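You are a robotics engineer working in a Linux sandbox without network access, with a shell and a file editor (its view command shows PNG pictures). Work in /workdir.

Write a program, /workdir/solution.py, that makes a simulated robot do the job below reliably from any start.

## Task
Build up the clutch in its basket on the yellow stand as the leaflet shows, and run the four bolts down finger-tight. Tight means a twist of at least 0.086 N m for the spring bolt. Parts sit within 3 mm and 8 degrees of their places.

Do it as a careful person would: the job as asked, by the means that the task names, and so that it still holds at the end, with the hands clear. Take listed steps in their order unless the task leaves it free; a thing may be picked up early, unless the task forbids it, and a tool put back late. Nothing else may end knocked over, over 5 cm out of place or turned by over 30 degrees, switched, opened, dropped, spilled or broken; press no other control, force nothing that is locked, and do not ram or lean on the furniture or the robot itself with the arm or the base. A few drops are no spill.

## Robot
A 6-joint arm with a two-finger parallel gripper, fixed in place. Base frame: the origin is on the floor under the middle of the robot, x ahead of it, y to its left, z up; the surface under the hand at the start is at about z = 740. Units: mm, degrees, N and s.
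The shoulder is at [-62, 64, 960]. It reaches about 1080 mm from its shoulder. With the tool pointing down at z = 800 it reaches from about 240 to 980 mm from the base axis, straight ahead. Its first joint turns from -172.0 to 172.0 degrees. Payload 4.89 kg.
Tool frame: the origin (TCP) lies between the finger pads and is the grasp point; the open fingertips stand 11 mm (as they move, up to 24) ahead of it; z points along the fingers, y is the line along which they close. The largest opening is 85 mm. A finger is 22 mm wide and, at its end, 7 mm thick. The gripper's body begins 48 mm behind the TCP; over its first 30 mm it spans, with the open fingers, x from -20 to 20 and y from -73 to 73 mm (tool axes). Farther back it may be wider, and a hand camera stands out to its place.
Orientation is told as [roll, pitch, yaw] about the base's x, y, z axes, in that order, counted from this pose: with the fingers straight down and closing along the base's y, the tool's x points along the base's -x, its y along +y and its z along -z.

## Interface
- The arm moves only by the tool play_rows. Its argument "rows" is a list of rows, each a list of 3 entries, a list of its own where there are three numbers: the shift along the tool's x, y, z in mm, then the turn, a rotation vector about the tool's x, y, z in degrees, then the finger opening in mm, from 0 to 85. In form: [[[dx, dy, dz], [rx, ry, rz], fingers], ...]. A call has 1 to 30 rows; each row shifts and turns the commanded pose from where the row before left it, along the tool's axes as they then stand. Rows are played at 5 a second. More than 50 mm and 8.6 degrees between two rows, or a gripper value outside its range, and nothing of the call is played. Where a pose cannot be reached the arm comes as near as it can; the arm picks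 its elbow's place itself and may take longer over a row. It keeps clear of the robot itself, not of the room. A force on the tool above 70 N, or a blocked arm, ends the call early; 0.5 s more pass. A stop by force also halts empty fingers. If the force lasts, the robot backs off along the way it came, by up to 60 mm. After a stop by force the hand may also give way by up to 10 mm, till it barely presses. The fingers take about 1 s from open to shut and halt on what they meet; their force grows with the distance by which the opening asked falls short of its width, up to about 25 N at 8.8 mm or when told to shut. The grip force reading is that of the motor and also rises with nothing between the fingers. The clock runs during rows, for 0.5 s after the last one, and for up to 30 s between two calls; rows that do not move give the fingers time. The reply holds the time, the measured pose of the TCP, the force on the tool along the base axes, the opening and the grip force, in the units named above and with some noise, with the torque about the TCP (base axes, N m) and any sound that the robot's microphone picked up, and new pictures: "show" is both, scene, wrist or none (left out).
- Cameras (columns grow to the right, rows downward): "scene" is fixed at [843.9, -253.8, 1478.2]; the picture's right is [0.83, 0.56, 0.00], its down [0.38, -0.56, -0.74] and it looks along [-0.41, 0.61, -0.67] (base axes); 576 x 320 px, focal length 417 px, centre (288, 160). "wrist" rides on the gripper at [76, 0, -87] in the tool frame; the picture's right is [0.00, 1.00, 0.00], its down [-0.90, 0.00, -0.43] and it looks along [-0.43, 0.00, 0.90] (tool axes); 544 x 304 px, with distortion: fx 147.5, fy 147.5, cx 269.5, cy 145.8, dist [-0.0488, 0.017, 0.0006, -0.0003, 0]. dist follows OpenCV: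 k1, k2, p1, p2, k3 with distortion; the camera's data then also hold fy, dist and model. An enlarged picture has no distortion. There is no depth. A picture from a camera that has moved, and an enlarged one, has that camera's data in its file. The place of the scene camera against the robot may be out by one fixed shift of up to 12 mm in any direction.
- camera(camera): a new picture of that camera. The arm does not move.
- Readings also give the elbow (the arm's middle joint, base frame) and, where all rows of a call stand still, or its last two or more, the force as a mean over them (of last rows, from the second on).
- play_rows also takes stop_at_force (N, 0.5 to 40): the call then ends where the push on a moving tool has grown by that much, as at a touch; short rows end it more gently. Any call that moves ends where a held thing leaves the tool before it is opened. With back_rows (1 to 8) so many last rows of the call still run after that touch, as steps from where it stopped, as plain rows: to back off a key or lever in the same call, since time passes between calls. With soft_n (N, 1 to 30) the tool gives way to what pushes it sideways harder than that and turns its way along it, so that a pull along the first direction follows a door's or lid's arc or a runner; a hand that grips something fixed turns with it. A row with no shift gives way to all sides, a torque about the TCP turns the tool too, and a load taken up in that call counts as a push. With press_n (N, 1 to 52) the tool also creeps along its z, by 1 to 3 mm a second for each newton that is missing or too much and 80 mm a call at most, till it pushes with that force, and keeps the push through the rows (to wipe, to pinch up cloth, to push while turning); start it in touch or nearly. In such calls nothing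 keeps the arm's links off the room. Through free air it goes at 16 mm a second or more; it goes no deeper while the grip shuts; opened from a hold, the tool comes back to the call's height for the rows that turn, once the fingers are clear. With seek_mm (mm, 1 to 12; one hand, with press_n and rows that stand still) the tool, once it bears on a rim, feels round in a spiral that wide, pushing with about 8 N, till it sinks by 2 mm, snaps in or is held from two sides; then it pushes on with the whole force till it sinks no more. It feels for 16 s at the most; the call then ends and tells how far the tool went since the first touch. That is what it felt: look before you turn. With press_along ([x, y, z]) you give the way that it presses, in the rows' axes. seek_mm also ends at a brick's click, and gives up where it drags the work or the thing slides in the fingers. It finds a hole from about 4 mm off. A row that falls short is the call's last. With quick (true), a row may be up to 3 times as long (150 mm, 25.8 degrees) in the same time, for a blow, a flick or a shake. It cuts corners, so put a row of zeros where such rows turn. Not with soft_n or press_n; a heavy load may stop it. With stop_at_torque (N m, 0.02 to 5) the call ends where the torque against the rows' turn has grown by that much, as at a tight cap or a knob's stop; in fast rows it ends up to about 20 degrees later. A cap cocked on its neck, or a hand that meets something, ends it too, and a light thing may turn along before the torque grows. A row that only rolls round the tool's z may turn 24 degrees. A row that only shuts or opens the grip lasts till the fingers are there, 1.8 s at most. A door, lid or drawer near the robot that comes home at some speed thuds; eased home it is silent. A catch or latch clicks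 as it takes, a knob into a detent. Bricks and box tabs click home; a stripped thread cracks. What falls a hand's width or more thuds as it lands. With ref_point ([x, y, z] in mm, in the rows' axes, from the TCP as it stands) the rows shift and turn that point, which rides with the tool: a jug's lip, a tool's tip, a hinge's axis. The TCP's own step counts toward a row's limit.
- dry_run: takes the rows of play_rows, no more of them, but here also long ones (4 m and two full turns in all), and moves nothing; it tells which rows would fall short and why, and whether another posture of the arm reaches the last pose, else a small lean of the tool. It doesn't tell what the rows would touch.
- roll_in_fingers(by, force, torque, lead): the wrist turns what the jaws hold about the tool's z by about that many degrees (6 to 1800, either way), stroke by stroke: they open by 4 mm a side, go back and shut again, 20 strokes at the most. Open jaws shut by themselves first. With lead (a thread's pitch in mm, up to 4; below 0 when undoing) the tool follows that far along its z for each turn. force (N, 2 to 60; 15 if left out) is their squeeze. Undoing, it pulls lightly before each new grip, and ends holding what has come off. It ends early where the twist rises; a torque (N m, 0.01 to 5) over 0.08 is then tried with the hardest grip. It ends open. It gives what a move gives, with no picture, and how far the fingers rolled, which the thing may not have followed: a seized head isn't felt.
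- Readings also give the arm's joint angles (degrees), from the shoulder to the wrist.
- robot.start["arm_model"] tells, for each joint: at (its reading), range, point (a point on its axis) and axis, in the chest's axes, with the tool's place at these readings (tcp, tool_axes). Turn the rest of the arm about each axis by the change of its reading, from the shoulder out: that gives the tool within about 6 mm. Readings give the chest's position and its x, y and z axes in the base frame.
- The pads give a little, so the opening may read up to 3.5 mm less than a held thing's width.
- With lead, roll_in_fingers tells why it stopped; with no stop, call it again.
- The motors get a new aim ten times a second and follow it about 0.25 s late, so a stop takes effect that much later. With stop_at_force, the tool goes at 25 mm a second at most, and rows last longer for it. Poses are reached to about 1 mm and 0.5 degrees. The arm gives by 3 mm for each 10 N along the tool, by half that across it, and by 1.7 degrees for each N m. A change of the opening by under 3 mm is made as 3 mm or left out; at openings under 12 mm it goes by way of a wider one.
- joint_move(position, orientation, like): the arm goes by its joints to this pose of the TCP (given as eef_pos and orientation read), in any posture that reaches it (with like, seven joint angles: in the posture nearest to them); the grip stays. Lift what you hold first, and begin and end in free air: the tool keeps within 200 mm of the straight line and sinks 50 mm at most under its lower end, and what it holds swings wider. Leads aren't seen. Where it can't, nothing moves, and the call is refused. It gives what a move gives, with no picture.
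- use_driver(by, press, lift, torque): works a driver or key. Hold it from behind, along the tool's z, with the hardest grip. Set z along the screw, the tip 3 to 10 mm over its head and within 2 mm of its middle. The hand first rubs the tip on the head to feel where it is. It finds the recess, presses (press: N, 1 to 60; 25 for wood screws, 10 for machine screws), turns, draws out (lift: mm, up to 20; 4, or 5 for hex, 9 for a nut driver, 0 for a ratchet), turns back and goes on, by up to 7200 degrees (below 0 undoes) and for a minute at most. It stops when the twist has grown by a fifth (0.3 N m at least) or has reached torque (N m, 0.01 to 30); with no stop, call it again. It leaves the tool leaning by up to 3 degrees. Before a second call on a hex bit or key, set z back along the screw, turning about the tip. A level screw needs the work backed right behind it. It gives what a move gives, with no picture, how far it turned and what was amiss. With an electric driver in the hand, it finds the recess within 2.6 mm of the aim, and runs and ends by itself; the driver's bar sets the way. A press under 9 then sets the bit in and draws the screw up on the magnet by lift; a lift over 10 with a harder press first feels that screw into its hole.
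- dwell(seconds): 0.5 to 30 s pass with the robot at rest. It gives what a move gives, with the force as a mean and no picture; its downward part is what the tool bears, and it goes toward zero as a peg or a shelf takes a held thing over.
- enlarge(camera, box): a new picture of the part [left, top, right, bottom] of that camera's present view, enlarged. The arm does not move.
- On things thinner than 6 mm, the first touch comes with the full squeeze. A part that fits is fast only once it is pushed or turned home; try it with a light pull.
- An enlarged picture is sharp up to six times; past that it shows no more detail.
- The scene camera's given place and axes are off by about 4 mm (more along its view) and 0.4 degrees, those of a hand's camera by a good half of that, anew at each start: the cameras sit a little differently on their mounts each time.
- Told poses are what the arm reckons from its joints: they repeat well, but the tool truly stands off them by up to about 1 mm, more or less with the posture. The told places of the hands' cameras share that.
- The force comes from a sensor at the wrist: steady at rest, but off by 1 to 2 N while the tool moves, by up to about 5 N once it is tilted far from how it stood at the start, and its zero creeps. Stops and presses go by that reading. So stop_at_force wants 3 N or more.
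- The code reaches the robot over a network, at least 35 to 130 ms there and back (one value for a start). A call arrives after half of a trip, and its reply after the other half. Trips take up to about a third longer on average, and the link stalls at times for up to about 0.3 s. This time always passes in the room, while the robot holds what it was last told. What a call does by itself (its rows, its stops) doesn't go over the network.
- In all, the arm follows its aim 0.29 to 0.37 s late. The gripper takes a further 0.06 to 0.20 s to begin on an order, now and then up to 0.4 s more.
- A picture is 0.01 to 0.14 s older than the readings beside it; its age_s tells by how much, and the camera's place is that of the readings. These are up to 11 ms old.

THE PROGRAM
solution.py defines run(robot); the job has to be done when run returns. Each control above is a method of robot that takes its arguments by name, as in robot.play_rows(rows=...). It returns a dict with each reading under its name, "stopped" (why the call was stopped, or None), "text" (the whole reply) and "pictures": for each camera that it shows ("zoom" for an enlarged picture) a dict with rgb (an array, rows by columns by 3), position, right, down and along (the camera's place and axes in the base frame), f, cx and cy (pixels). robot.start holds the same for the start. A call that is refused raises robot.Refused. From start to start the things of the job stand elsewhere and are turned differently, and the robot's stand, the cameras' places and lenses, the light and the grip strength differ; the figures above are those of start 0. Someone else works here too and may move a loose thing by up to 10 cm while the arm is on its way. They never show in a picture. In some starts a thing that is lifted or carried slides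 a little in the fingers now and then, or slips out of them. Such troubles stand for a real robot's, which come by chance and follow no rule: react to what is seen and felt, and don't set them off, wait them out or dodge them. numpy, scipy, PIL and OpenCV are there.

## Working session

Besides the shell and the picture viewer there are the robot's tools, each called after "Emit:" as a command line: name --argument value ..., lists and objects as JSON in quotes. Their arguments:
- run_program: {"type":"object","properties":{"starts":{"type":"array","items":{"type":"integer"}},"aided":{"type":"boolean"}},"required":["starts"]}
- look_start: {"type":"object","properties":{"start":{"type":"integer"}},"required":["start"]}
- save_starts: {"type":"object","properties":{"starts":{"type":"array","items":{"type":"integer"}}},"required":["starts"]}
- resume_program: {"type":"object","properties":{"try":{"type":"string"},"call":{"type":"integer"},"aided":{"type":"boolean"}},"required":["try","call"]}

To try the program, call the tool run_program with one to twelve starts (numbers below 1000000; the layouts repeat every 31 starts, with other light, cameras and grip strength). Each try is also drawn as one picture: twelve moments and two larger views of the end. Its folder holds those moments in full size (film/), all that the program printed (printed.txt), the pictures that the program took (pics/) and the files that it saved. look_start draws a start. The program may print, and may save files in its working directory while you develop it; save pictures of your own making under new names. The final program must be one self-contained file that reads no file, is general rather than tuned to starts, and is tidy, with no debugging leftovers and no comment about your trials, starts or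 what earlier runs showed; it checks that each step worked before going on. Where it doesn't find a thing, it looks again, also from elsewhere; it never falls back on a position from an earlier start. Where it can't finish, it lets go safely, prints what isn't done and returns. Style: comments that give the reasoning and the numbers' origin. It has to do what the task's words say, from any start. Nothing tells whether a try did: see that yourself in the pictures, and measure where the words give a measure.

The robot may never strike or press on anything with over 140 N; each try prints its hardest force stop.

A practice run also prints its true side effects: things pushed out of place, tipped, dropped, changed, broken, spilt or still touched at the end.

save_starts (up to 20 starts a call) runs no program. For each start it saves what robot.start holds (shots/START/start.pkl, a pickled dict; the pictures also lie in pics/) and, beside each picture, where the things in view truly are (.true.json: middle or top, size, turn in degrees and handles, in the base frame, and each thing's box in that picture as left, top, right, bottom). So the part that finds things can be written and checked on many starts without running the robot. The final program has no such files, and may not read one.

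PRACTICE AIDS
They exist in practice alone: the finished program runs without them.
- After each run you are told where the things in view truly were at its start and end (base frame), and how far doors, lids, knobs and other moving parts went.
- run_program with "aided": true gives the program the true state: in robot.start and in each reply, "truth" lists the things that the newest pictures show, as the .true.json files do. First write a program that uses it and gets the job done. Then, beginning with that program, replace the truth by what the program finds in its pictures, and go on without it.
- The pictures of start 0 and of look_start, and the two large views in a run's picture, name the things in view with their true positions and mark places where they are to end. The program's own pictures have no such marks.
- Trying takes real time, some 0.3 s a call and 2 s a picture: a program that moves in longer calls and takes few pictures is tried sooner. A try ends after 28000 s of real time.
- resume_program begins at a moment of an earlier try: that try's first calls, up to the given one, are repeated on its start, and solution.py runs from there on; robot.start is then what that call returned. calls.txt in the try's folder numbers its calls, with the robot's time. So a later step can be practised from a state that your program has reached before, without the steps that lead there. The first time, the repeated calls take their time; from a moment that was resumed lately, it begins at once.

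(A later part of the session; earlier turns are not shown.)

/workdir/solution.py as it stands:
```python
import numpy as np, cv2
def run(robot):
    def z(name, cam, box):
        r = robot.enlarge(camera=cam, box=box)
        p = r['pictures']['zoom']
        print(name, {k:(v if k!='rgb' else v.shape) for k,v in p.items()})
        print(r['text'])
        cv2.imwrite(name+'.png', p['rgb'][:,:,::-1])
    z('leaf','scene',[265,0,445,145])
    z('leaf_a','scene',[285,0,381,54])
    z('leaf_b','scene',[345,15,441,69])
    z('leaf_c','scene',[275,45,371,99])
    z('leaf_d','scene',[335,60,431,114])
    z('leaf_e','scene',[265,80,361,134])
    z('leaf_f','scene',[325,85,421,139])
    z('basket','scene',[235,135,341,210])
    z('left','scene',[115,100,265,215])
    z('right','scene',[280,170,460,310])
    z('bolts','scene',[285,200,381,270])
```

View /tmp/a.png

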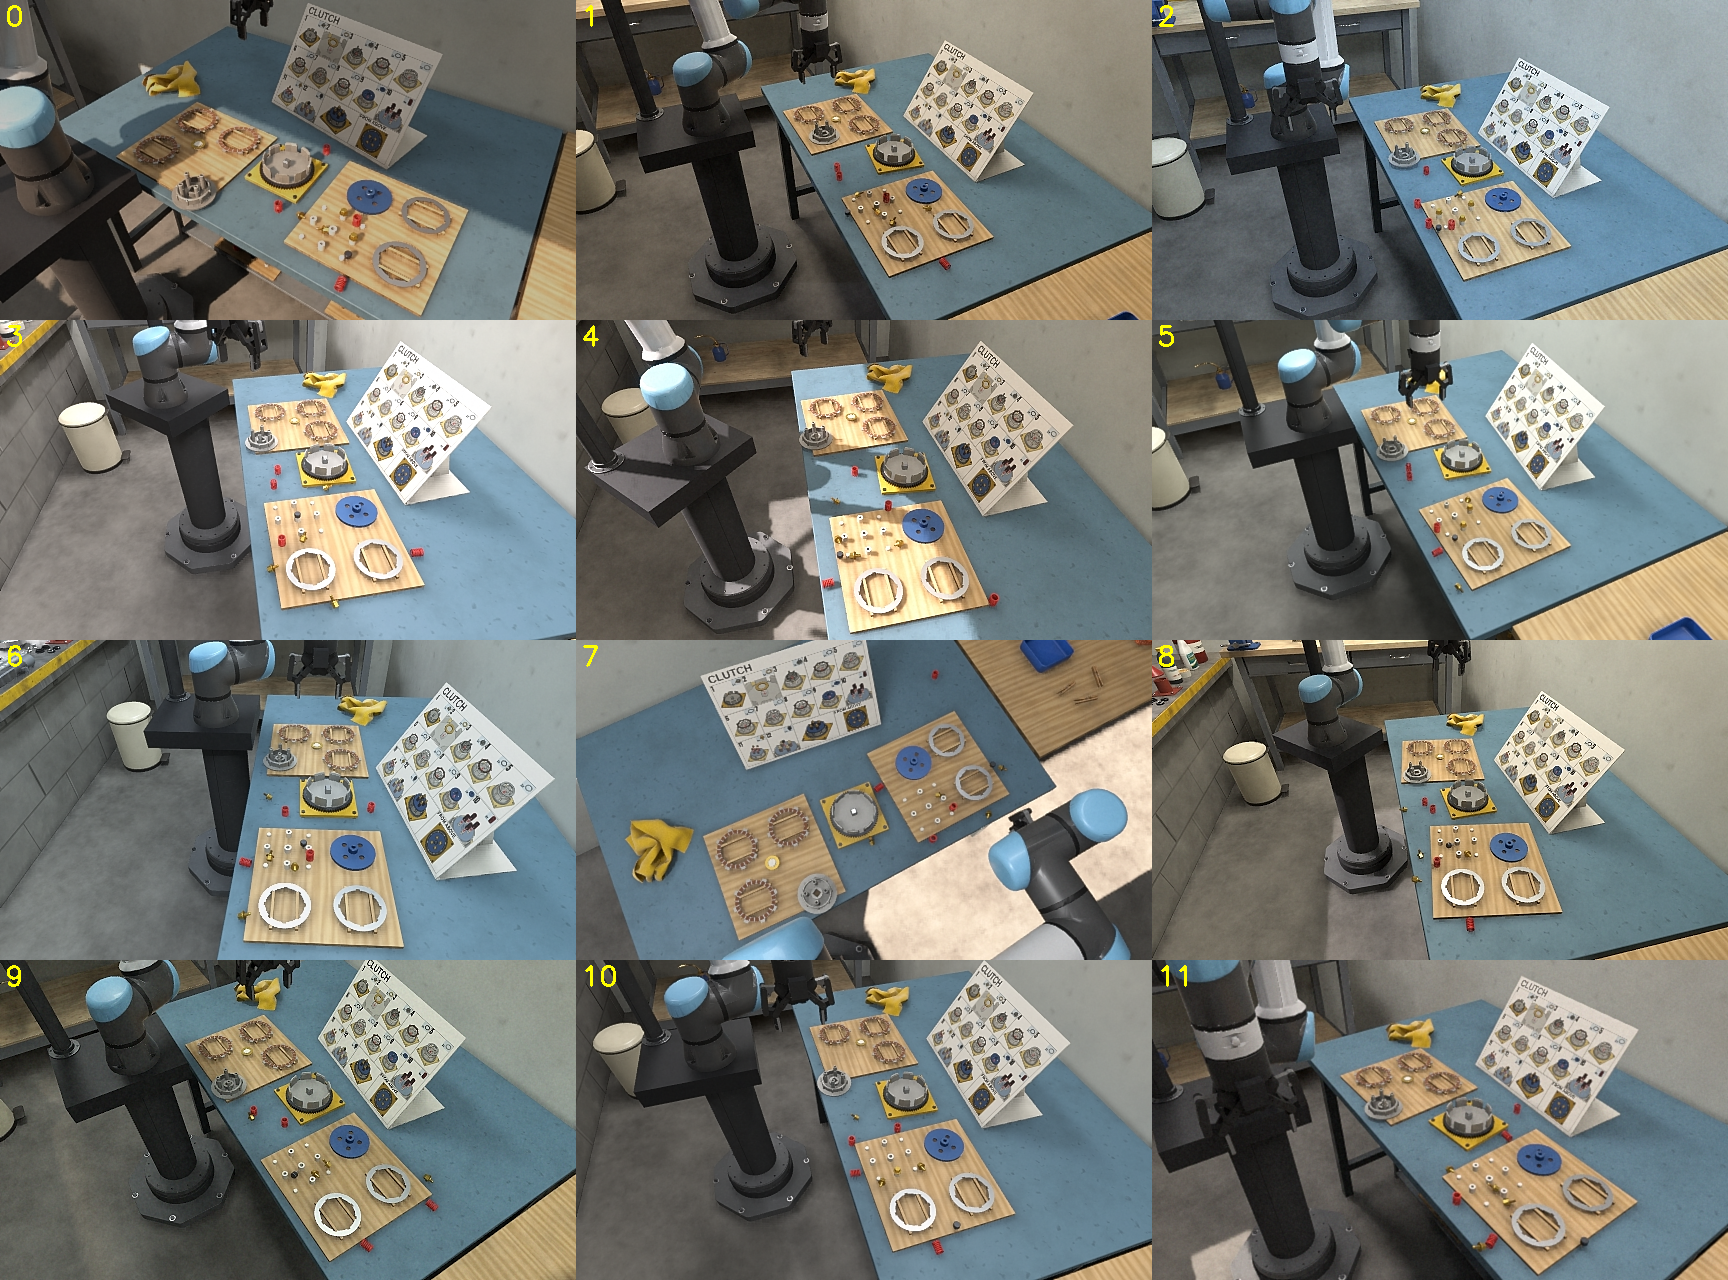

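View /tmp/b.png

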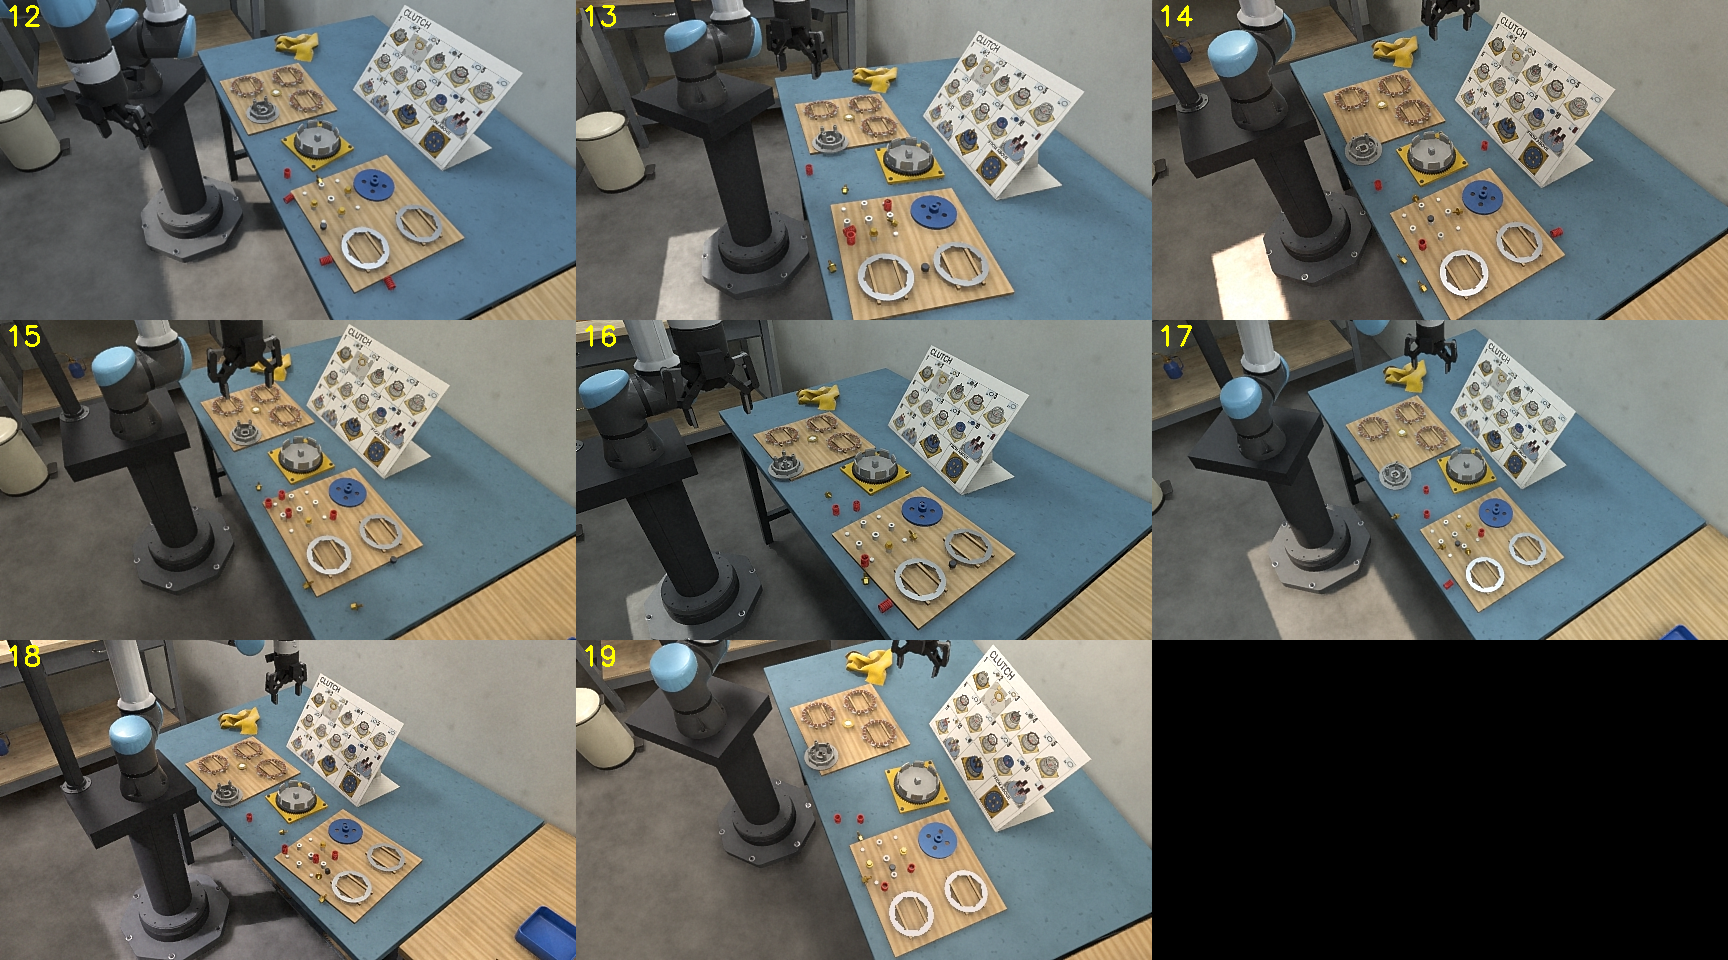

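```bash
mkdir -p /workdir/dev; cd /workdir; cat > dev/lib0.py <<'EOF'
import numpy as np, cv2, pickle
from scipy.spatial.transform import Rotation as Rot
R0=np.diag([-1.,1.,-1.])
def rot(rpy): return Rot.from_euler('xyz',rpy,degrees=True).as_matrix()@R0
def down(yaw,lean=0,side=0):
    return rot([0,0,yaw])@Rot.from_euler('y',lean,degrees=True).as_matrix()@Rot.from_euler('x',side,degrees=True).as_matrix()
class Arm:
    def __init__(s,robot):
        s.r=robot; s.take(robot.start); s.grip=85.; s.log=[]; s.n=0
    def take(s,r):
        s.last=r; s.p=np.array(r['eef_pos'],float); s.R=rot(r['orientation']); return r
    def rows(s,p,R,step=40,ang=8,grip=None,frm=None):
        p0,Ra=frm or (s.p,s.R)
        g=s.grip if grip is None else grip
        rv=Rot.from_matrix(Ra.T@R).as_rotvec(degrees=True); d=np.array(p,float)-p0
        n=max(1,int(np.ceil(max(np.linalg.norm(d)/step,np.linalg.norm(rv)/ang))))
        out=[]
        for i in range(n):
            Ri=Ra@Rot.from_rotvec(rv*i/n,degrees=True).as_matrix()
            out.append([(Ri.T@d/n).tolist(),(rv/n).tolist(),float(g)])
        return out
    def play(s,rows,**k):
        for i in range(0,len(rows),30):
            r=s.take(s.r.play_rows(rows=rows[i:i+30],**k))
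            if r['stopped']: print('STOP',r['stopped']); break
        s.grip=rows[-1][2]
        return r
    def go(s,p,R=None,step=40,grip=None,**k):
        R=s.R if R is None else R
        r=s.play(s.rows(p,R,step=step,grip=grip),**k)
        return r
    def fingers(s,g):
        return s.play([[[0,0,0],[0,0,0],float(g)]])
    def state(s,tag=''):
        r=s.last
        print(tag,'t',r['time'],'p',r['eef_pos'],r['orientation'],'F',r['wrist_force'],'T',r['wrist_torque'],'w',r['gripper_width'],r['grasp_force'],r['stopped'])
    def keep(s,name,p):
        p=dict(p); p['name']=name; p['tcp']=s.p.copy(); p['R']=s.R.copy(); p['w']=s.last['gripper_width']
        s.log.append(p); cv2.imwrite(name+'.png',p['rgb'][:,:,::-1]); return p
    def shot(s,name,cam='wrist'):
        return s.keep(name,s.r.camera(camera=cam)['pictures'][cam])
    def zoom(s,name,pt,half,cam='wrist'):
        if cam=='wrist':
            c=s.p+s.R@np.array([76,0,-87.]); A=np.array([[0,1,0],[-.9029,0,-.4299],[-.4299,0,.9029]])@s.R.T
            q=A@(np.array(pt,float)-c); x,y=q[:2]/q[2]
            u,v=269.5+147.5*x,145.8+147.5*y; h=half/q[2]*147.5; W,H=544,304
        else:
            P=s.r.start['pictures']['scene'] if not hasattr(s,'sc') else s.sc
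            q=np.array([P['right'],P['down'],P['along']])@(np.array(pt,float)-P['position'])
            u,v=P['cx']+P['f']*q[0]/q[2],P['cy']+P['f']*q[1]/q[2]; h=half/q[2]*P['f']; W,H=576,320
        box=[max(0,u-h),max(0,v-h),min(W,u+h),min(H,v+h)]
        return s.keep(name,s.r.enlarge(camera=cam,box=[float(b) for b in box])['pictures']['zoom'])
    def save(s): pickle.dump(s.log,open('log.pkl','wb'))
EOF
cat > dev/e1.py <<'EOF'
def run(robot):
    a=Arm(robot)
    def view(name,pt,h,half,yaw=45,lean=0):
        # camera straight over pt at height h above it
        R=down(yaw,lean)
        p=np.array(pt,float)+[0,0,h]-R@np.array([76,0,-87.])
        a.go([a.p[0],a.p[1],max(a.p[2],p[2])]) if p[2]>a.p[2]+5 else None
        a.go([p[0],p[1],max(a.p[2],p[2])],R); a.go(p,R); a.state(name); print('   want',p.round(1), a.last['joint angles'])
        a.zoom(name,pt,half)
    view('basket',[420,370,780],200,85,0); a.shot('basket_w')
    view('basket2',[420,370,780],130,70,0)
    a.zoom('shaft',[420,370,780],22)
    view('hub',[281,186,780],140,60,0); a.shot('hub_w')
    a.zoom('hubc',[281,186,780],35)
    view('fr',[249,392,758],170,66,0)
    a.zoom('frc',[249+50,392,758],28)
    view('washer',[173,319,758],140,28,0)
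    view('pp',[629,400,765],150,58,0)
    view('steel',[757,265,758],160,58,0)
    a.zoom('steelc',[757+42,265,758],26)
    view('small',[630,265,758],160,75,0); a.shot('small_w')
    a.zoom('bolt',[655,265,770],22)
    a.zoom('pin',[665,222,765],22)
    a.zoom('spring',[639,314,765],22)
    a.zoom('bolt_lying',[600,270,755],26)
    for g in (60,40,20,0):
        a.fingers(g); a.state('g%d'%g); a.shot('g%d'%g)
    a.save()
EOF
cat dev/lib0.py dev/e1.py > solution.py
```

```text
(no output)
```

Emit:
run_program --starts '[0]' --aided true

```text
start 0: the program ran to its end; ended at 35 s after 46 calls; force stops 0; side effects: none; picture: runs/004_start0/film.png
truly, at the start (base frame, mm): clutch basket middle [420.0, 370.0, 766.0], turned 0.0 degrees; thrust washer middle [173.0, 319.0, 758.0], turned -1.0 degrees; clutch hub middle [281.0, 186.0, 772.0], turned -67.0 degrees; friction plate middle [96.0, 246.0, 758.0], turned -1.0 degrees; steel plate middle [757.0, 265.0, 758.0], turned 0.0 degrees; friction plate middle [99.0, 396.0, 758.0], turned -1.0 degrees; steel plate middle [757.0, 415.0, 758.0], turned 0.0 degrees; friction plate middle [249.0, 392.0, 758.0], turned -1.0 degrees; pressure plate middle [629.0, 400.0, 760.0], turned -83.0 degrees; lifter pin middle [665.0, 222.0, 760.0], turned 164.0 degrees; clutch spring middle [639.0, 314.0, 761.0], turned 112.0 degrees; clutch spring middle [470.0, 260.0, 752.0], turned 59.0 degrees; clutch spring middle [464.0, 491.0, 752.0], turned 99.0 degrees; clutch spring middle [680.0, 165.0, 748.0], turned -172.0 degrees; spring bolt middle [655.0, 265.0, 764.0], turned 0.0 degrees; spring bolt middle [607.0, 313.0, 764.0], turned 0.0 degrees
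truly, at the end (base frame, mm): clutch basket middle [420.0, 370.0, 766.0], turned 0.0 degrees; thrust washer middle [173.0, 319.0, 758.0], turned -1.0 degrees; clutch hub middle [281.0, 186.0, 772.0], turned -67.0 degrees; friction plate middle [96.0, 246.0, 758.0], turned -1.0 degrees; steel plate middle [757.0, 265.0, 758.0], turned 0.0 degrees; friction plate middle [99.0, 396.0, 758.0], turned -1.0 degrees; steel plate middle [757.0, 415.0, 758.0], turned 0.0 degrees; friction plate middle [249.0, 392.0, 758.0], turned -1.0 degrees; pressure plate middle [629.0, 400.0, 760.0], turned -83.0 degrees; lifter pin middle [665.0, 222.0, 760.0], turned 164.0 degrees; clutch spring middle [639.0, 314.0, 761.0], turned 112.0 degrees; clutch spring middle [470.0, 260.0, 752.0], turned 59.0 degrees; clutch spring middle [680.0, 165.0, 748.0], turned -172.0 degrees; spring bolt middle [655.0, 265.0, 764.0], turned 0.0 degrees; spring bolt middle [607.0, 313.0, 764.0], turned 0.0 degrees; spring bolt middle [528.0, 266.0, 750.0], turned -128.0 degrees
basket t 4.0 p [496.4, 369.6, 893.6] [0.1, 0.1, -0.1] F [0.4, 0.0, 0.3] T [0.0, 0.05, -0.01] w 85.0 0.0 None
   want [496. 370. 893.] [26.7, 18.7, 0.0, 106.6, 125.3, 89.9, 26.7]
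basket2 t 6.3 p [496.3, 370.5, 822.4] [0.1, 0.1, -0.1] F [0.3, -0.3, 0.6] T [0.05, 0.04, -0.01] w 85.0 0.0 None
   want [496. 370. 823.] [26.8, 25.3, 0.0, 110.2, 135.5, 89.9, 26.8]
hub t 10.4 p [357.3, 186.1, 833.6] [0.1, 0.0, -0.1] F [0.3, 0.2, 0.4] T [-0.05, 0.06, -0.02] w 85.0 0.0 None
   want [357. 186. 833.] [9.5, -2.3, 0.0, 144.3, 142.0, 89.9, 9.6]
fr t 14.5 p [325.8, 392.3, 840.4] [-0.2, 0.1, -0.1] F [-0.2, -0.1, 0.3] T [0.02, -0.04, -0.01] w 85.0 0.0 None
   want [325. 392. 841.] [39.5, 12.7, 0.0, 125.4, 138.0, 90.1, 39.6]
washer t 17.0 p [248.8, 319.3, 811.4] [-0.1, -0.1, -0.2] F [0.3, -0.3, 0.4] T [0.05, 0.04, -0.01] w 85.0 0.0 None
   want [249. 319. 811.] [38.3, 4.7, 0.0, 142.7, 147.4, 90.2, 38.5]
pp t 22.2 p [704.9, 399.9, 827.6] [0.1, -0.2, -0.2] F [0.2, 0.2, -0.7] T [-0.05, 0.04, -0.02] w 85.0 0.1 None
   want [705. 400. 828.] [21.6, 45.4, 0.0, 73.5, 119.1, 90.0, 21.8]
steel t 25.2 p [833.0, 266.1, 830.5] [-0.3, 0.2, -0.3] F [0.2, 0.0, -0.2] T [-0.01, 0.03, -0.01] w 85.0 0.0 None
   want [833. 265. 831.] [9.6, 53.5, 0.0, 57.4, 110.6, 90.3, 10.0]
small t 28.1 p [706.2, 264.6, 831.3] [0.4, 0.0, 0.1] F [0.5, -0.1, 0.0] T [0.02, 0.08, -0.02] w 85.0 0.1 None
   want [706. 265. 831.] [11.1, 38.0, 0.0, 86.5, 124.6, 89.6, 10.9]
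g60 t 30.1 p [706.3, 264.7, 831.3] [0.1, -0.2, -0.2] F [0.8, -0.2, 0.2] T [0.02, 0.11, -0.03] w 60.5 0.1 None
g40 t 31.6 p [706.3, 264.7, 831.3] [0.1, -0.2, -0.2] F [1.0, -0.2, 0.5] T [0.01, 0.15, -0.03] w 40.2 0.0 None
g20 t 33.0 p [706.3, 264.7, 831.3] [0.1, -0.2, -0.2] F [0.7, 0.0, 0.3] T [-0.01, 0.1, -0.02] w 19.9 0.1 None
g0 t 34.5 p [706.3, 264.7, 831.3] [0.1, -0.2, -0.2] F [1.0, -0.2, 0.0] T [0.02, 0.14, -0.02] w 0.0 18.9 None
```

```bash
cd /workdir; cat > dev/mont.py <<'EOF'
#!/usr/bin/env python3
import sys,cv2,numpy as np,glob,os
# usage: mont.py run cols names...
run=sys.argv[1]; cols=int(sys.argv[2])
d=run if os.path.isdir(run) else sorted(glob.glob('/workdir/runs/%s*'%run))[-1]
ims=[]
sc=float(os.environ.get('S',1)); sq=os.environ.get('SQ')
for n in sys.argv[3:]:
    for f in sorted(glob.glob(d+'/'+n+'.png')+glob.glob(d+'/'+n+'.jpg')):
        im=cv2.imread(f)
        if sq: h,w=im.shape[:2]; im=im[:,max(0,(w-h)//2):(w+h)//2].copy()
        if sc!=1: im=cv2.resize(im,None,fx=sc,fy=sc,interpolation=cv2.INTER_CUBIC if sc>1 else cv2.INTER_AREA)
        cv2.putText(im,os.path.basename(f)[:-4],(3,14),0,0.5,(0,255,255),1); ims.append(im)
H=max(i.shape[0] for i in ims); W=max(i.shape[1] for i in ims)
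rows=(len(ims)+cols-1)//cols
o=np.zeros((rows*H,cols*W,3),np.uint8)
for k,i in enumerate(ims): o[k//cols*H:k//cols*H+i.shape[0],k%cols*W:k%cols*W+i.shape[1]]=i
cv2.imwrite(os.environ.get('O','/tmp/a.png'),o); print(o.shape)
EOF
chmod +x dev/mont.py; dev/mont.py 004 3 basket basket2 shaft hub hubc fr frc washer pp steel steelc small; O=/tmp/b.png dev/mont.py 004 3 bolt pin spring bolt_lying small_w g60 g40 g20 g0
```

```text
(1228, 1632, 3)
(921, 1632, 3)
```

View /tmp/a.png

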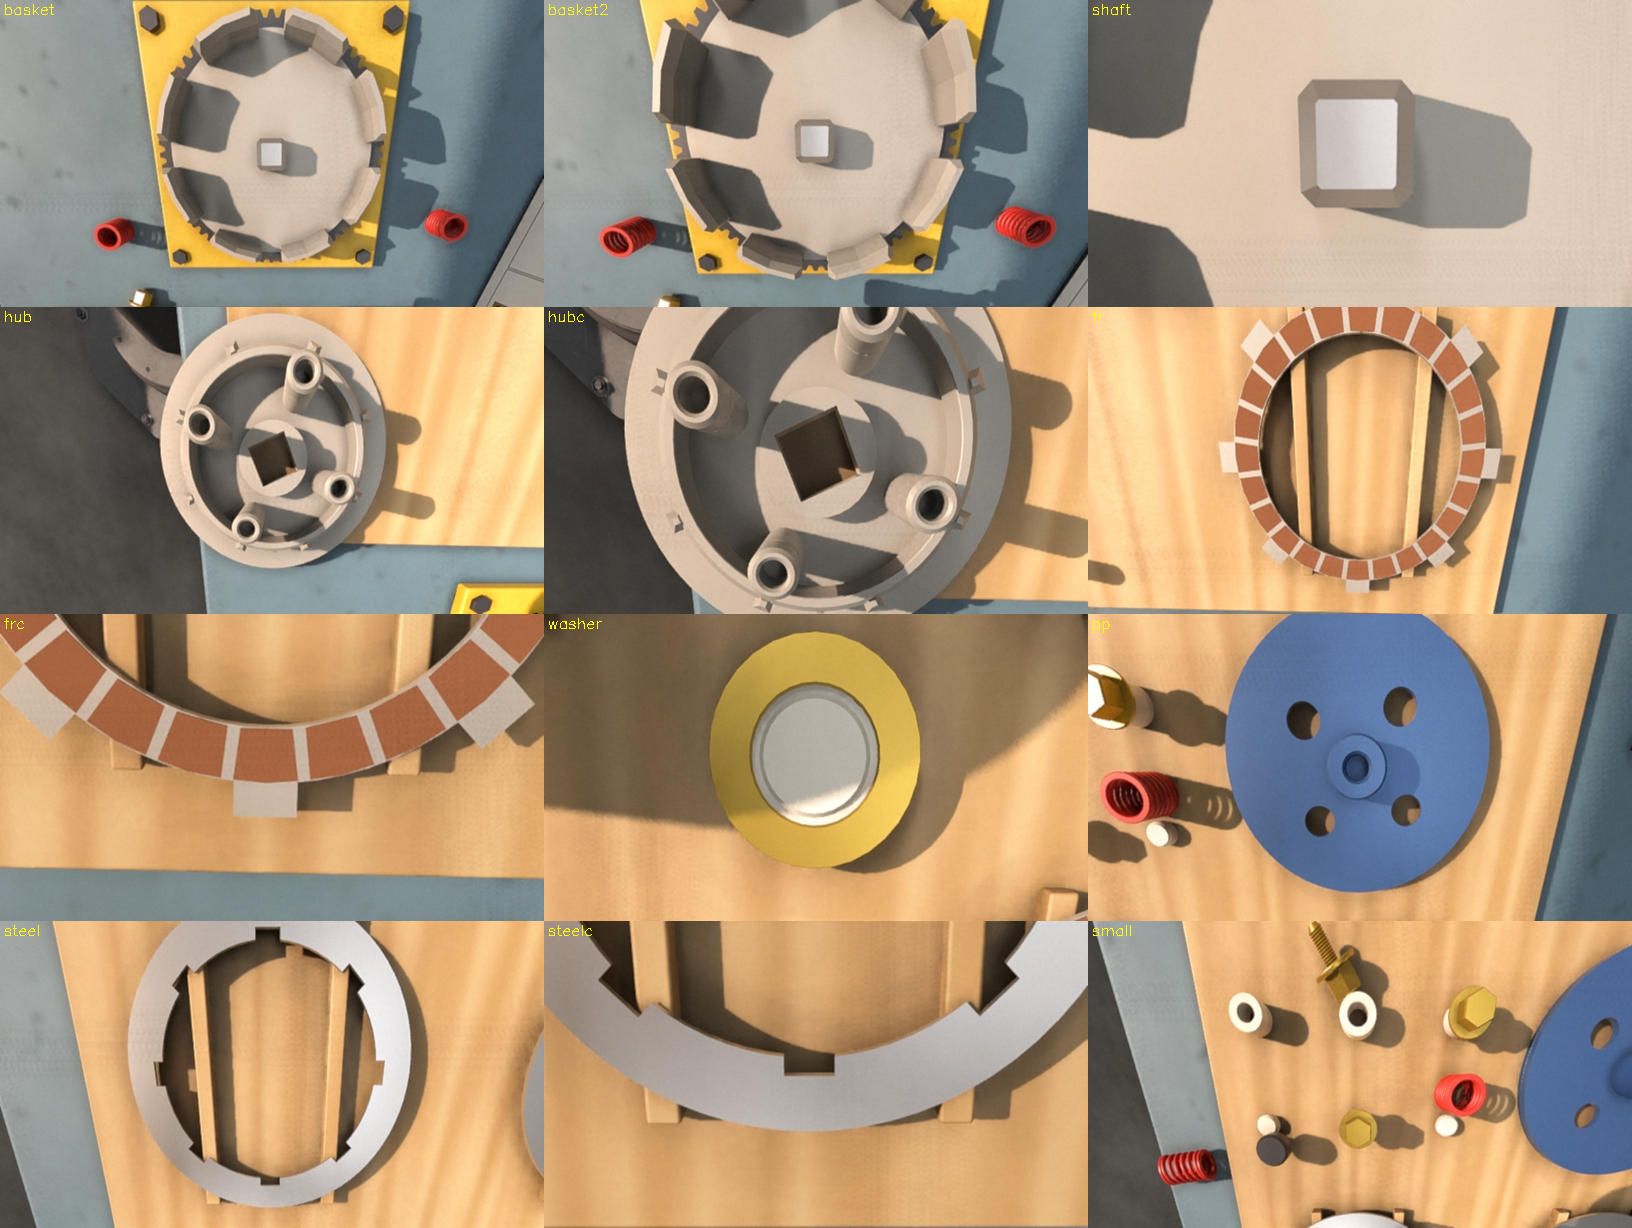

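View /tmp/b.png

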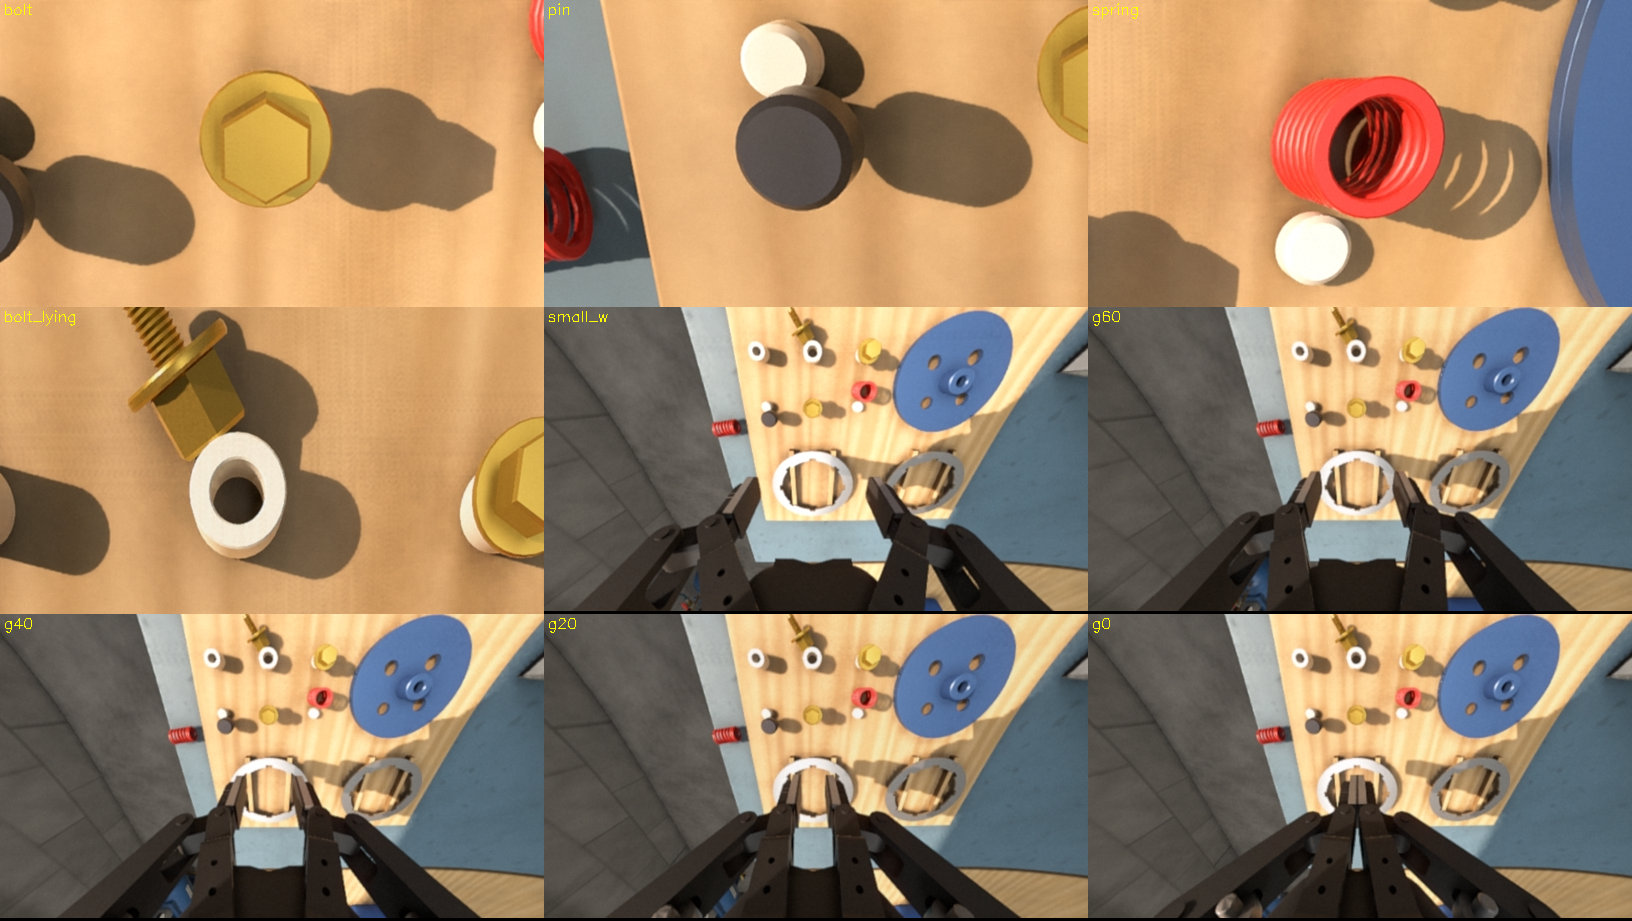

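```bash
cd /workdir; cat > dev/e2.py <<'EOF'
def run(robot):
    a=Arm(robot)
    Z=[[0,0,0],[0,0,0],85.]
    def view(name,pt,off,half,yaw=45,lean=0):
        R=down(yaw,lean)
        p=np.array(pt,float)+off-R@np.array([76,0,-87.])
        a.go([a.p[0],a.p[1],max(a.p[2],p[2])]) if p[2]>a.p[2]+5 else None
        if p[2]<a.p[2]-5: a.go([p[0],p[1],a.p[2]],R)
        a.play(a.rows(p,R)+[Z,Z]); a.state(name); print('   want',p.round(1))
        a.zoom(name,pt,half)
    a.go([420,370,900],down(30)); a.state('a')
    for i in range(3): a.play([Z]); a.state('zero')
    robot_d=a.take(robot.dwell(seconds=1)); a.state('dwell')
    for i in range(4): a.play([[[0.3,0,0],[0,0,0],85.]]); a.state('x.3')
    for i in range(3): a.play([[[0,0,0],[0.2,0,0],85.]]); a.state('rx.2')
    for i in range(3): a.go([430,380,890],down(30)); a.state('servo')
    for i in range(3): a.go([420,370,900],down(60)); a.state('servo')
    B=[420,370,780]
    k=0
    for yaw,off,lean in [(-90,[0,0,190],0),(-30,[0,0,150],0),(30,[0,0,200],0),(90,[0,0,190],0),(150,[0,0,150],0),(180,[76,0,150],0),(90,[0,-100,140],0),(0,[-110,0,130],0),(0,[-150,0,100],-25),(45,[-60,-60,130],15)]:
        view('b%d'%k,B,off,78,yaw,lean); a.zoom('s%d'%k,B,25); k+=1
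    H=[281,186,775]
    for k,(yaw,off,lean) in enumerate([(0,[0,0,160],0),(90,[0,0,160],0),(180,[100,0,125],0),(135,[110,-60,80],-25)]):
        view('h%d'%k,H,off,55,yaw,lean); a.zoom('hc%d'%k,H,35)
    a.go([a.p[0],a.p[1],900])
    view('fr0',[249,392,758],[0,0,170],75,0)
    view('fr1',[249,392,758],[0,-110,110],60,90,-15)
    view('wa0',[173,319,758],[0,0,140],25,90)
    view('wa1',[173,319,758],[60,-90,95],25,125,-25)
    a.go([a.p[0],a.p[1],900])
    view('pp0',[629,400,760],[0,0,170],65,90)
    view('pp1',[629,400,760],[0,-130,95],50,90,-25); a.zoom('pp1c',[629,400,765],20)
    view('st0',[757,265,758],[0,0,160],65,90)
    view('sm0',[630,265,758],[0,0,160],75,90)
    view('sm1',[630,265,758],[20,-150,85],60,90,-30)
    a.zoom('pin1',[665,222,760],18); a.zoom('bolt1',[655,265,764],20); a.zoom('spr1',[639,314,761],22); a.zoom('spr2',[680,165,748],18); a.zoom('bl1',[590,255,758],22);a.zoom('bl2',[528,266,750],22)
    view('bl3',[528,266,750],[0,0,150],25,90)
    a.go([a.p[0],a.p[1],900])
    a.go([440,380,900],down(90,-30))
    a.shot('leaf'); a.zoom('leaf1',[520,560,800],80); a.zoom('leaf2',[430,560,800],80)
    a.save()
EOF
cat dev/lib0.py dev/e2.py > solution.py; python3 - <<'EOF'
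import sys; sys.path.insert(0,'dev')
from lib0 import *
for s in range(8):
    d=pickle.load(open(f'shots/{s}/start.pkl','rb')); w=d['pictures']['wrist']; R=rot(d['orientation'])
    print((R.T@(w['position']-d['eef_pos'])).round(1),(R.T@w['along']).round(4),(R.T@w['right']).round(4),w['cx'],w['cy'],w['dist'])
print(down(0,20)[:,2])
EOF
```

```text
[ 75.8   1.  -87.5] [-4.314e-01 -7.000e-04  9.021e-01] [5.0e-04 1.0e+00 1.1e-03] 269.5 145.8 [-0.0488  0.017   0.0006 -0.0003  0.    ]
[ 74.3  -0.4 -87.7] [-4.287e-01  6.000e-04  9.034e-01] [ 2.e-04  1.e+00 -6.e-04] 269.5 145.8 [-0.0488  0.017   0.0006 -0.0003  0.    ]
[ 74.9  -0.9 -87.7] [-4.299e-01 -3.000e-04  9.030e-01] [1.e-04 1.e+00 4.e-04] 269.5 145.8 [-0.0488  0.017   0.0006 -0.0003  0.    ]
[ 76.1  -1.1 -87. ] [-0.4299  0.0019  0.9029] [ 1.0e-04  1.0e+00 -2.1e-03] 269.5 145.8 [-0.0488  0.017   0.0006 -0.0003  0.    ]
[ 76.5   1.  -87.2] [-0.4311  0.001   0.9023] [-0.001   1.     -0.0015] 269.5 145.8 [-0.0488  0.017   0.0006 -0.0003  0.    ]
[ 76.4  -0.9 -87.1] [-4.304e-01 -4.000e-04  9.026e-01] [8.e-04 1.e+00 8.e-04] 269.5 145.8 [-0.0488  0.017   0.0006 -0.0003  0.    ]
[ 75.8   1.4 -87.4] [-0.4321  0.001   0.9019] [ 1.e-04  1.e+00 -1.e-03] 269.5 145.8 [-0.0488  0.017   0.0006 -0.0003  0.    ]
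[ 76.6   0.  -87.2] [-4.325e-01 -8.000e-04  9.016e-01] [5.0e-04 1.0e+00 1.1e-03] 269.5 145.8 [-0.0488  0.017   0.0006 -0.0003  0.    ]
[-0.34202014  0.         -0.93969262]
```

```bash
cd /workdir; sed -i 's/(135,\[110,-60,80\],-25)/(135,[135,-80,105],-20)/' dev/e2.py; cat dev/lib0.py dev/e2.py > solution.py
```

```text
(no output)
```

Emit:
run_program --starts '[0]'

```text
start 0: the program ran to its end; ended at 119 s after 115 calls; force stops 0; side effects: none; picture: runs/005_start0/film.png
truly, at the start (base frame, mm): clutch basket middle [420.0, 370.0, 766.0], turned 0.0 degrees; thrust washer middle [173.0, 319.0, 758.0], turned -1.0 degrees; clutch hub middle [281.0, 186.0, 772.0], turned -67.0 degrees; friction plate middle [96.0, 246.0, 758.0], turned -1.0 degrees; steel plate middle [757.0, 265.0, 758.0], turned 0.0 degrees; friction plate middle [99.0, 396.0, 758.0], turned -1.0 degrees; steel plate middle [757.0, 415.0, 758.0], turned 0.0 degrees; friction plate middle [249.0, 392.0, 758.0], turned -1.0 degrees; pressure plate middle [629.0, 400.0, 760.0], turned -83.0 degrees; lifter pin middle [665.0, 222.0, 760.0], turned 164.0 degrees; clutch spring middle [639.0, 314.0, 761.0], turned 112.0 degrees; clutch spring middle [470.0, 260.0, 752.0], turned 59.0 degrees; clutch spring middle [464.0, 491.0, 752.0], turned 99.0 degrees; clutch spring middle [680.0, 165.0, 748.0], turned -172.0 degrees; spring bolt middle [655.0, 265.0, 764.0], turned 0.0 degrees; spring bolt middle [607.0, 313.0, 764.0], turned 0.0 degrees
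truly, at the end (base frame, mm): clutch basket middle [420.0, 370.0, 766.0], turned 0.0 degrees; thrust washer middle [173.0, 319.0, 758.0], turned -1.0 degrees; clutch hub middle [281.0, 186.0, 772.0], turned -67.0 degrees; friction plate middle [96.0, 246.0, 758.0], turned -1.0 degrees; steel plate middle [757.0, 265.0, 758.0], turned 0.0 degrees; friction plate middle [99.0, 396.0, 758.0], turned -1.0 degrees; steel plate middle [757.0, 415.0, 758.0], turned 0.0 degrees; friction plate middle [249.0, 392.0, 758.0], turned -1.0 degrees; pressure plate middle [645.0, 426.0, 760.0], turned -84.0 degrees; lifter pin middle [665.0, 222.0, 760.0], turned 164.0 degrees; clutch spring middle [639.0, 314.0, 761.0], turned 112.0 degrees; clutch spring middle [470.0, 260.0, 752.0], turned 59.0 degrees; clutch spring middle [464.0, 491.0, 752.0], turned 99.0 degrees; clutch spring middle [680.0, 165.0, 748.0], turned -172.0 degrees; spring bolt middle [655.0, 265.0, 764.0], turned 0.0 degrees; spring bolt middle [607.0, 313.0, 764.0], turned 0.0 degrees
.02, -0.01] w 85.0 0.1 None
   want [420. 370. 843.]
b6 t 48.5 p [420.4, 346.2, 832.8] [-0.3, -0.2, 89.7] F [0.3, -0.5, 0.2] T [0.07, 0.04, 0.0] w 85.0 0.0 None
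   want [420. 346. 833.]
b7 t 53.2 p [386.3, 369.7, 822.3] [0.1, 0.1, 0.0] F [0.2, -0.1, 0.1] T [0.01, 0.04, 0.01] w 85.0 0.0 None
   want [386. 370. 823.]
b8 t 56.3 p [376.1, 370.1, 833.2] [0.1, -24.6, 0.0] F [0.3, -0.2, -0.2] T [0.05, 0.02, -0.02] w 85.0 0.1 None
   want [375.6 370.  833.3]
b9 t 60.2 p [395.9, 346.2, 806.3] [-0.1, 14.9, 45.0] F [0.7, -0.2, 0.1] T [0.06, 0.1, -0.01] w 85.0 0.0 None
   want [396.  346.  806.3]
h0 t 63.9 p [357.3, 186.1, 848.0] [-0.2, 0.0, 0.2] F [0.1, 0.0, 0.3] T [0.01, 0.05, -0.02] w 85.0 0.0 None
   want [357. 186. 848.]
h1 t 67.7 p [282.0, 262.1, 848.4] [-0.1, 0.0, 89.6] F [0.2, -0.6, 0.3] T [0.08, 0.03, -0.02] w 85.0 0.0 None
   want [281. 262. 848.]
h2 t 72.4 p [305.2, 186.6, 812.9] [0.1, -0.1, -180.0] F [0.6, -0.5, 0.8] T [0.08, 0.1, 0.0] w 85.0 0.2 None
   want [305. 186. 813.]
h3 t 76.1 p [345.5, 176.7, 823.9] [0.0, -20.2, 135.1] F [0.1, 0.0, 0.0] T [-0.06, 0.02, -0.02] w 85.0 0.0 None
   want [344.5 177.5 824.2]
fr0 t 83.2 p [325.2, 391.2, 840.6] [-0.1, 0.2, -0.2] F [0.5, -0.3, -0.1] T [0.04, 0.06, -0.02] w 85.0 0.0 None
   want [325. 392. 841.]
fr1 t 87.8 p [248.5, 377.8, 803.4] [0.0, -14.9, 90.1] F [-0.1, -0.1, 0.9] T [-0.05, -0.02, -0.02] w 85.0 0.0 None
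   want [249.  377.9 803.6]
wa0 t 90.4 p [173.4, 395.0, 811.6] [0.2, 0.0, 90.0] F [0.7, -0.2, -0.3] T [0.04, 0.1, -0.03] w 85.0 0.0 None
   want [173. 395. 811.]
wa1 t 93.8 p [172.7, 315.6, 806.6] [0.2, -24.9, 124.7] F [0.5, -0.3, 0.9] T [-0.04, 0.06, 0.01] w 85.0 0.1 None
   want [172.4 315.5 806.3]
pp0 t 100.2 p [628.5, 476.0, 843.2] [0.0, 0.0, 89.8] F [0.0, 0.2, 0.3] T [-0.04, 0.01, 0.0] w 85.0 0.0 None
   want [629. 476. 843.]
pp1 t 103.3 p [629.0, 376.2, 808.0] [-0.2, -25.0, 90.1] F [0.0, 0.1, 0.5] T [-0.1, -0.01, 0.0] w 85.0 0.0 None
   want [629.  375.6 808.3]
st0 t 106.4 p [757.6, 341.4, 830.2] [0.2, 0.0, 90.3] F [0.2, 0.3, 0.0] T [-0.05, 0.03, -0.02] w 85.0 0.1 None
   want [757. 341. 831.]
sm0 t 108.5 p [629.5, 340.8, 831.2] [0.0, -0.1, 89.8] F [0.4, -0.4, -0.1] T [0.07, 0.06, -0.02] w 85.0 0.1 None
   want [630. 341. 831.]
sm1 t 111.6 p [650.3, 223.8, 805.9] [0.0, -29.9, 90.1] F [0.1, -0.1, 0.8] T [-0.1, 0.01, 0.0] w 85.0 0.1 None
   want [650.  224.3 805.7]
bl3 t 115.5 p [527.2, 341.4, 813.3] [-0.1, 0.2, 90.0] F [1.0, -0.2, 0.1] T [0.03, 0.13, -0.02] w 85.0 0.2 None
   want [528. 342. 813.]
```

```bash
cd /workdir; head -18 runs/005_start0/printed.txt | cut -c1-110; dev/mont.py 005 3 b8 s8 h3 hc3 hc2 fr1 wa1 pp1 pp1c; O=/tmp/b.png dev/mont.py 005 3 pin1 bolt1 spr1 spr2 bl1 bl3 leaf leaf1 leaf2
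```

```text
a t 2.3 p [420.8, 369.8, 900.5] [0.1, 0.3, 30.0] F [0.5, 0.4, -0.2] T [-0.06, 0.06, -0.01] w 85.0 0.1 None
zero t 3.3 p [420.4, 370.2, 900.6] [0.0, 0.2, 30.0] F [0.2, 0.2, 0.0] T [-0.03, 0.02, -0.01] w 85.0 0.0 None
zero t 4.2 p [420.4, 370.2, 900.6] [0.0, 0.2, 30.0] F [0.1, 0.2, 0.2] T [-0.02, 0.02, -0.01] w 85.0 0.1 None
zero t 5.1 p [420.4, 370.2, 900.6] [0.0, 0.2, 30.0] F [0.1, 0.4, -0.2] T [-0.06, 0.02, -0.01] w 85.0 0.0 None
dwell t 6.7 p [420.4, 370.2, 900.6] [0.0, 0.2, 30.0] F [0.1, 0.6, 0.0] T [-0.08, 0.02, -0.01] w 85.0 0.1 None
x.3 t 7.7 p [420.4, 370.2, 900.6] [0.0, 0.2, 30.0] F [0.2, 0.2, -0.1] T [-0.03, 0.02, -0.01] w 85.0 0.1 None
x.3 t 8.6 p [419.7, 369.5, 899.8] [0.0, 0.2, 30.0] F [0.4, -0.1, -0.2] T [0.01, 0.07, -0.03] w 85.0 0.0 None
x.3 t 9.6 p [419.6, 369.5, 899.8] [0.0, 0.2, 30.0] F [0.3, -0.1, 0.0] T [0.01, 0.06, -0.03] w 85.0 0.0 None
x.3 t 10.5 p [419.6, 369.5, 899.7] [0.0, 0.2, 30.0] F [0.6, 0.1, -0.4] T [-0.02, 0.1, -0.03] w 85.0 0.0 None
rx.2 t 11.4 p [419.6, 369.5, 899.8] [0.0, 0.2, 30.0] F [0.4, -0.4, -0.4] T [0.06, 0.07, -0.03] w 85.0 0.0 None
rx.2 t 12.4 p [419.6, 369.5, 899.8] [0.0, 0.2, 30.0] F [-0.1, -0.1, -0.5] T [0.01, 0.0, -0.03] w 85.0 0.1 None
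rx.2 t 13.3 p [419.6, 369.6, 899.8] [-0.6, 0.2, 30.0] F [-0.2, -0.2, 0.3] T [0.03, -0.01, -0.01] w 85.0 0.1 No
servo t 14.4 p [429.2, 379.8, 890.4] [0.0, -0.2, 30.0] F [0.0, 0.0, 0.2] T [-0.02, -0.01, -0.03] w 85.0 0.0 No
servo t 15.4 p [429.9, 380.3, 890.3] [0.0, -0.3, 30.0] F [-0.1, -0.4, 0.1] T [0.04, -0.04, -0.02] w 85.0 0.0 N
servo t 16.3 p [430.2, 380.6, 889.5] [0.0, 0.2, 30.0] F [0.0, -0.2, 0.4] T [0.03, -0.01, -0.01] w 85.0 0.1 Non
servo t 17.9 p [419.8, 369.5, 900.1] [0.0, 0.0, 60.1] F [-0.2, 0.4, -0.1] T [-0.05, 0.0, -0.03] w 85.0 0.1 Non
servo t 18.8 p [420.5, 369.9, 900.4] [0.0, 0.1, 59.9] F [0.0, 0.1, 0.3] T [-0.01, 0.0, -0.03] w 85.0 0.1 None
servo t 19.7 p [419.3, 370.3, 899.5] [0.0, 0.1, 59.9] F [0.6, 0.0, 0.2] T [-0.01, 0.1, -0.01] w 85.0 0.0 None
(921, 1632, 3)
(921, 1632, 3)
```

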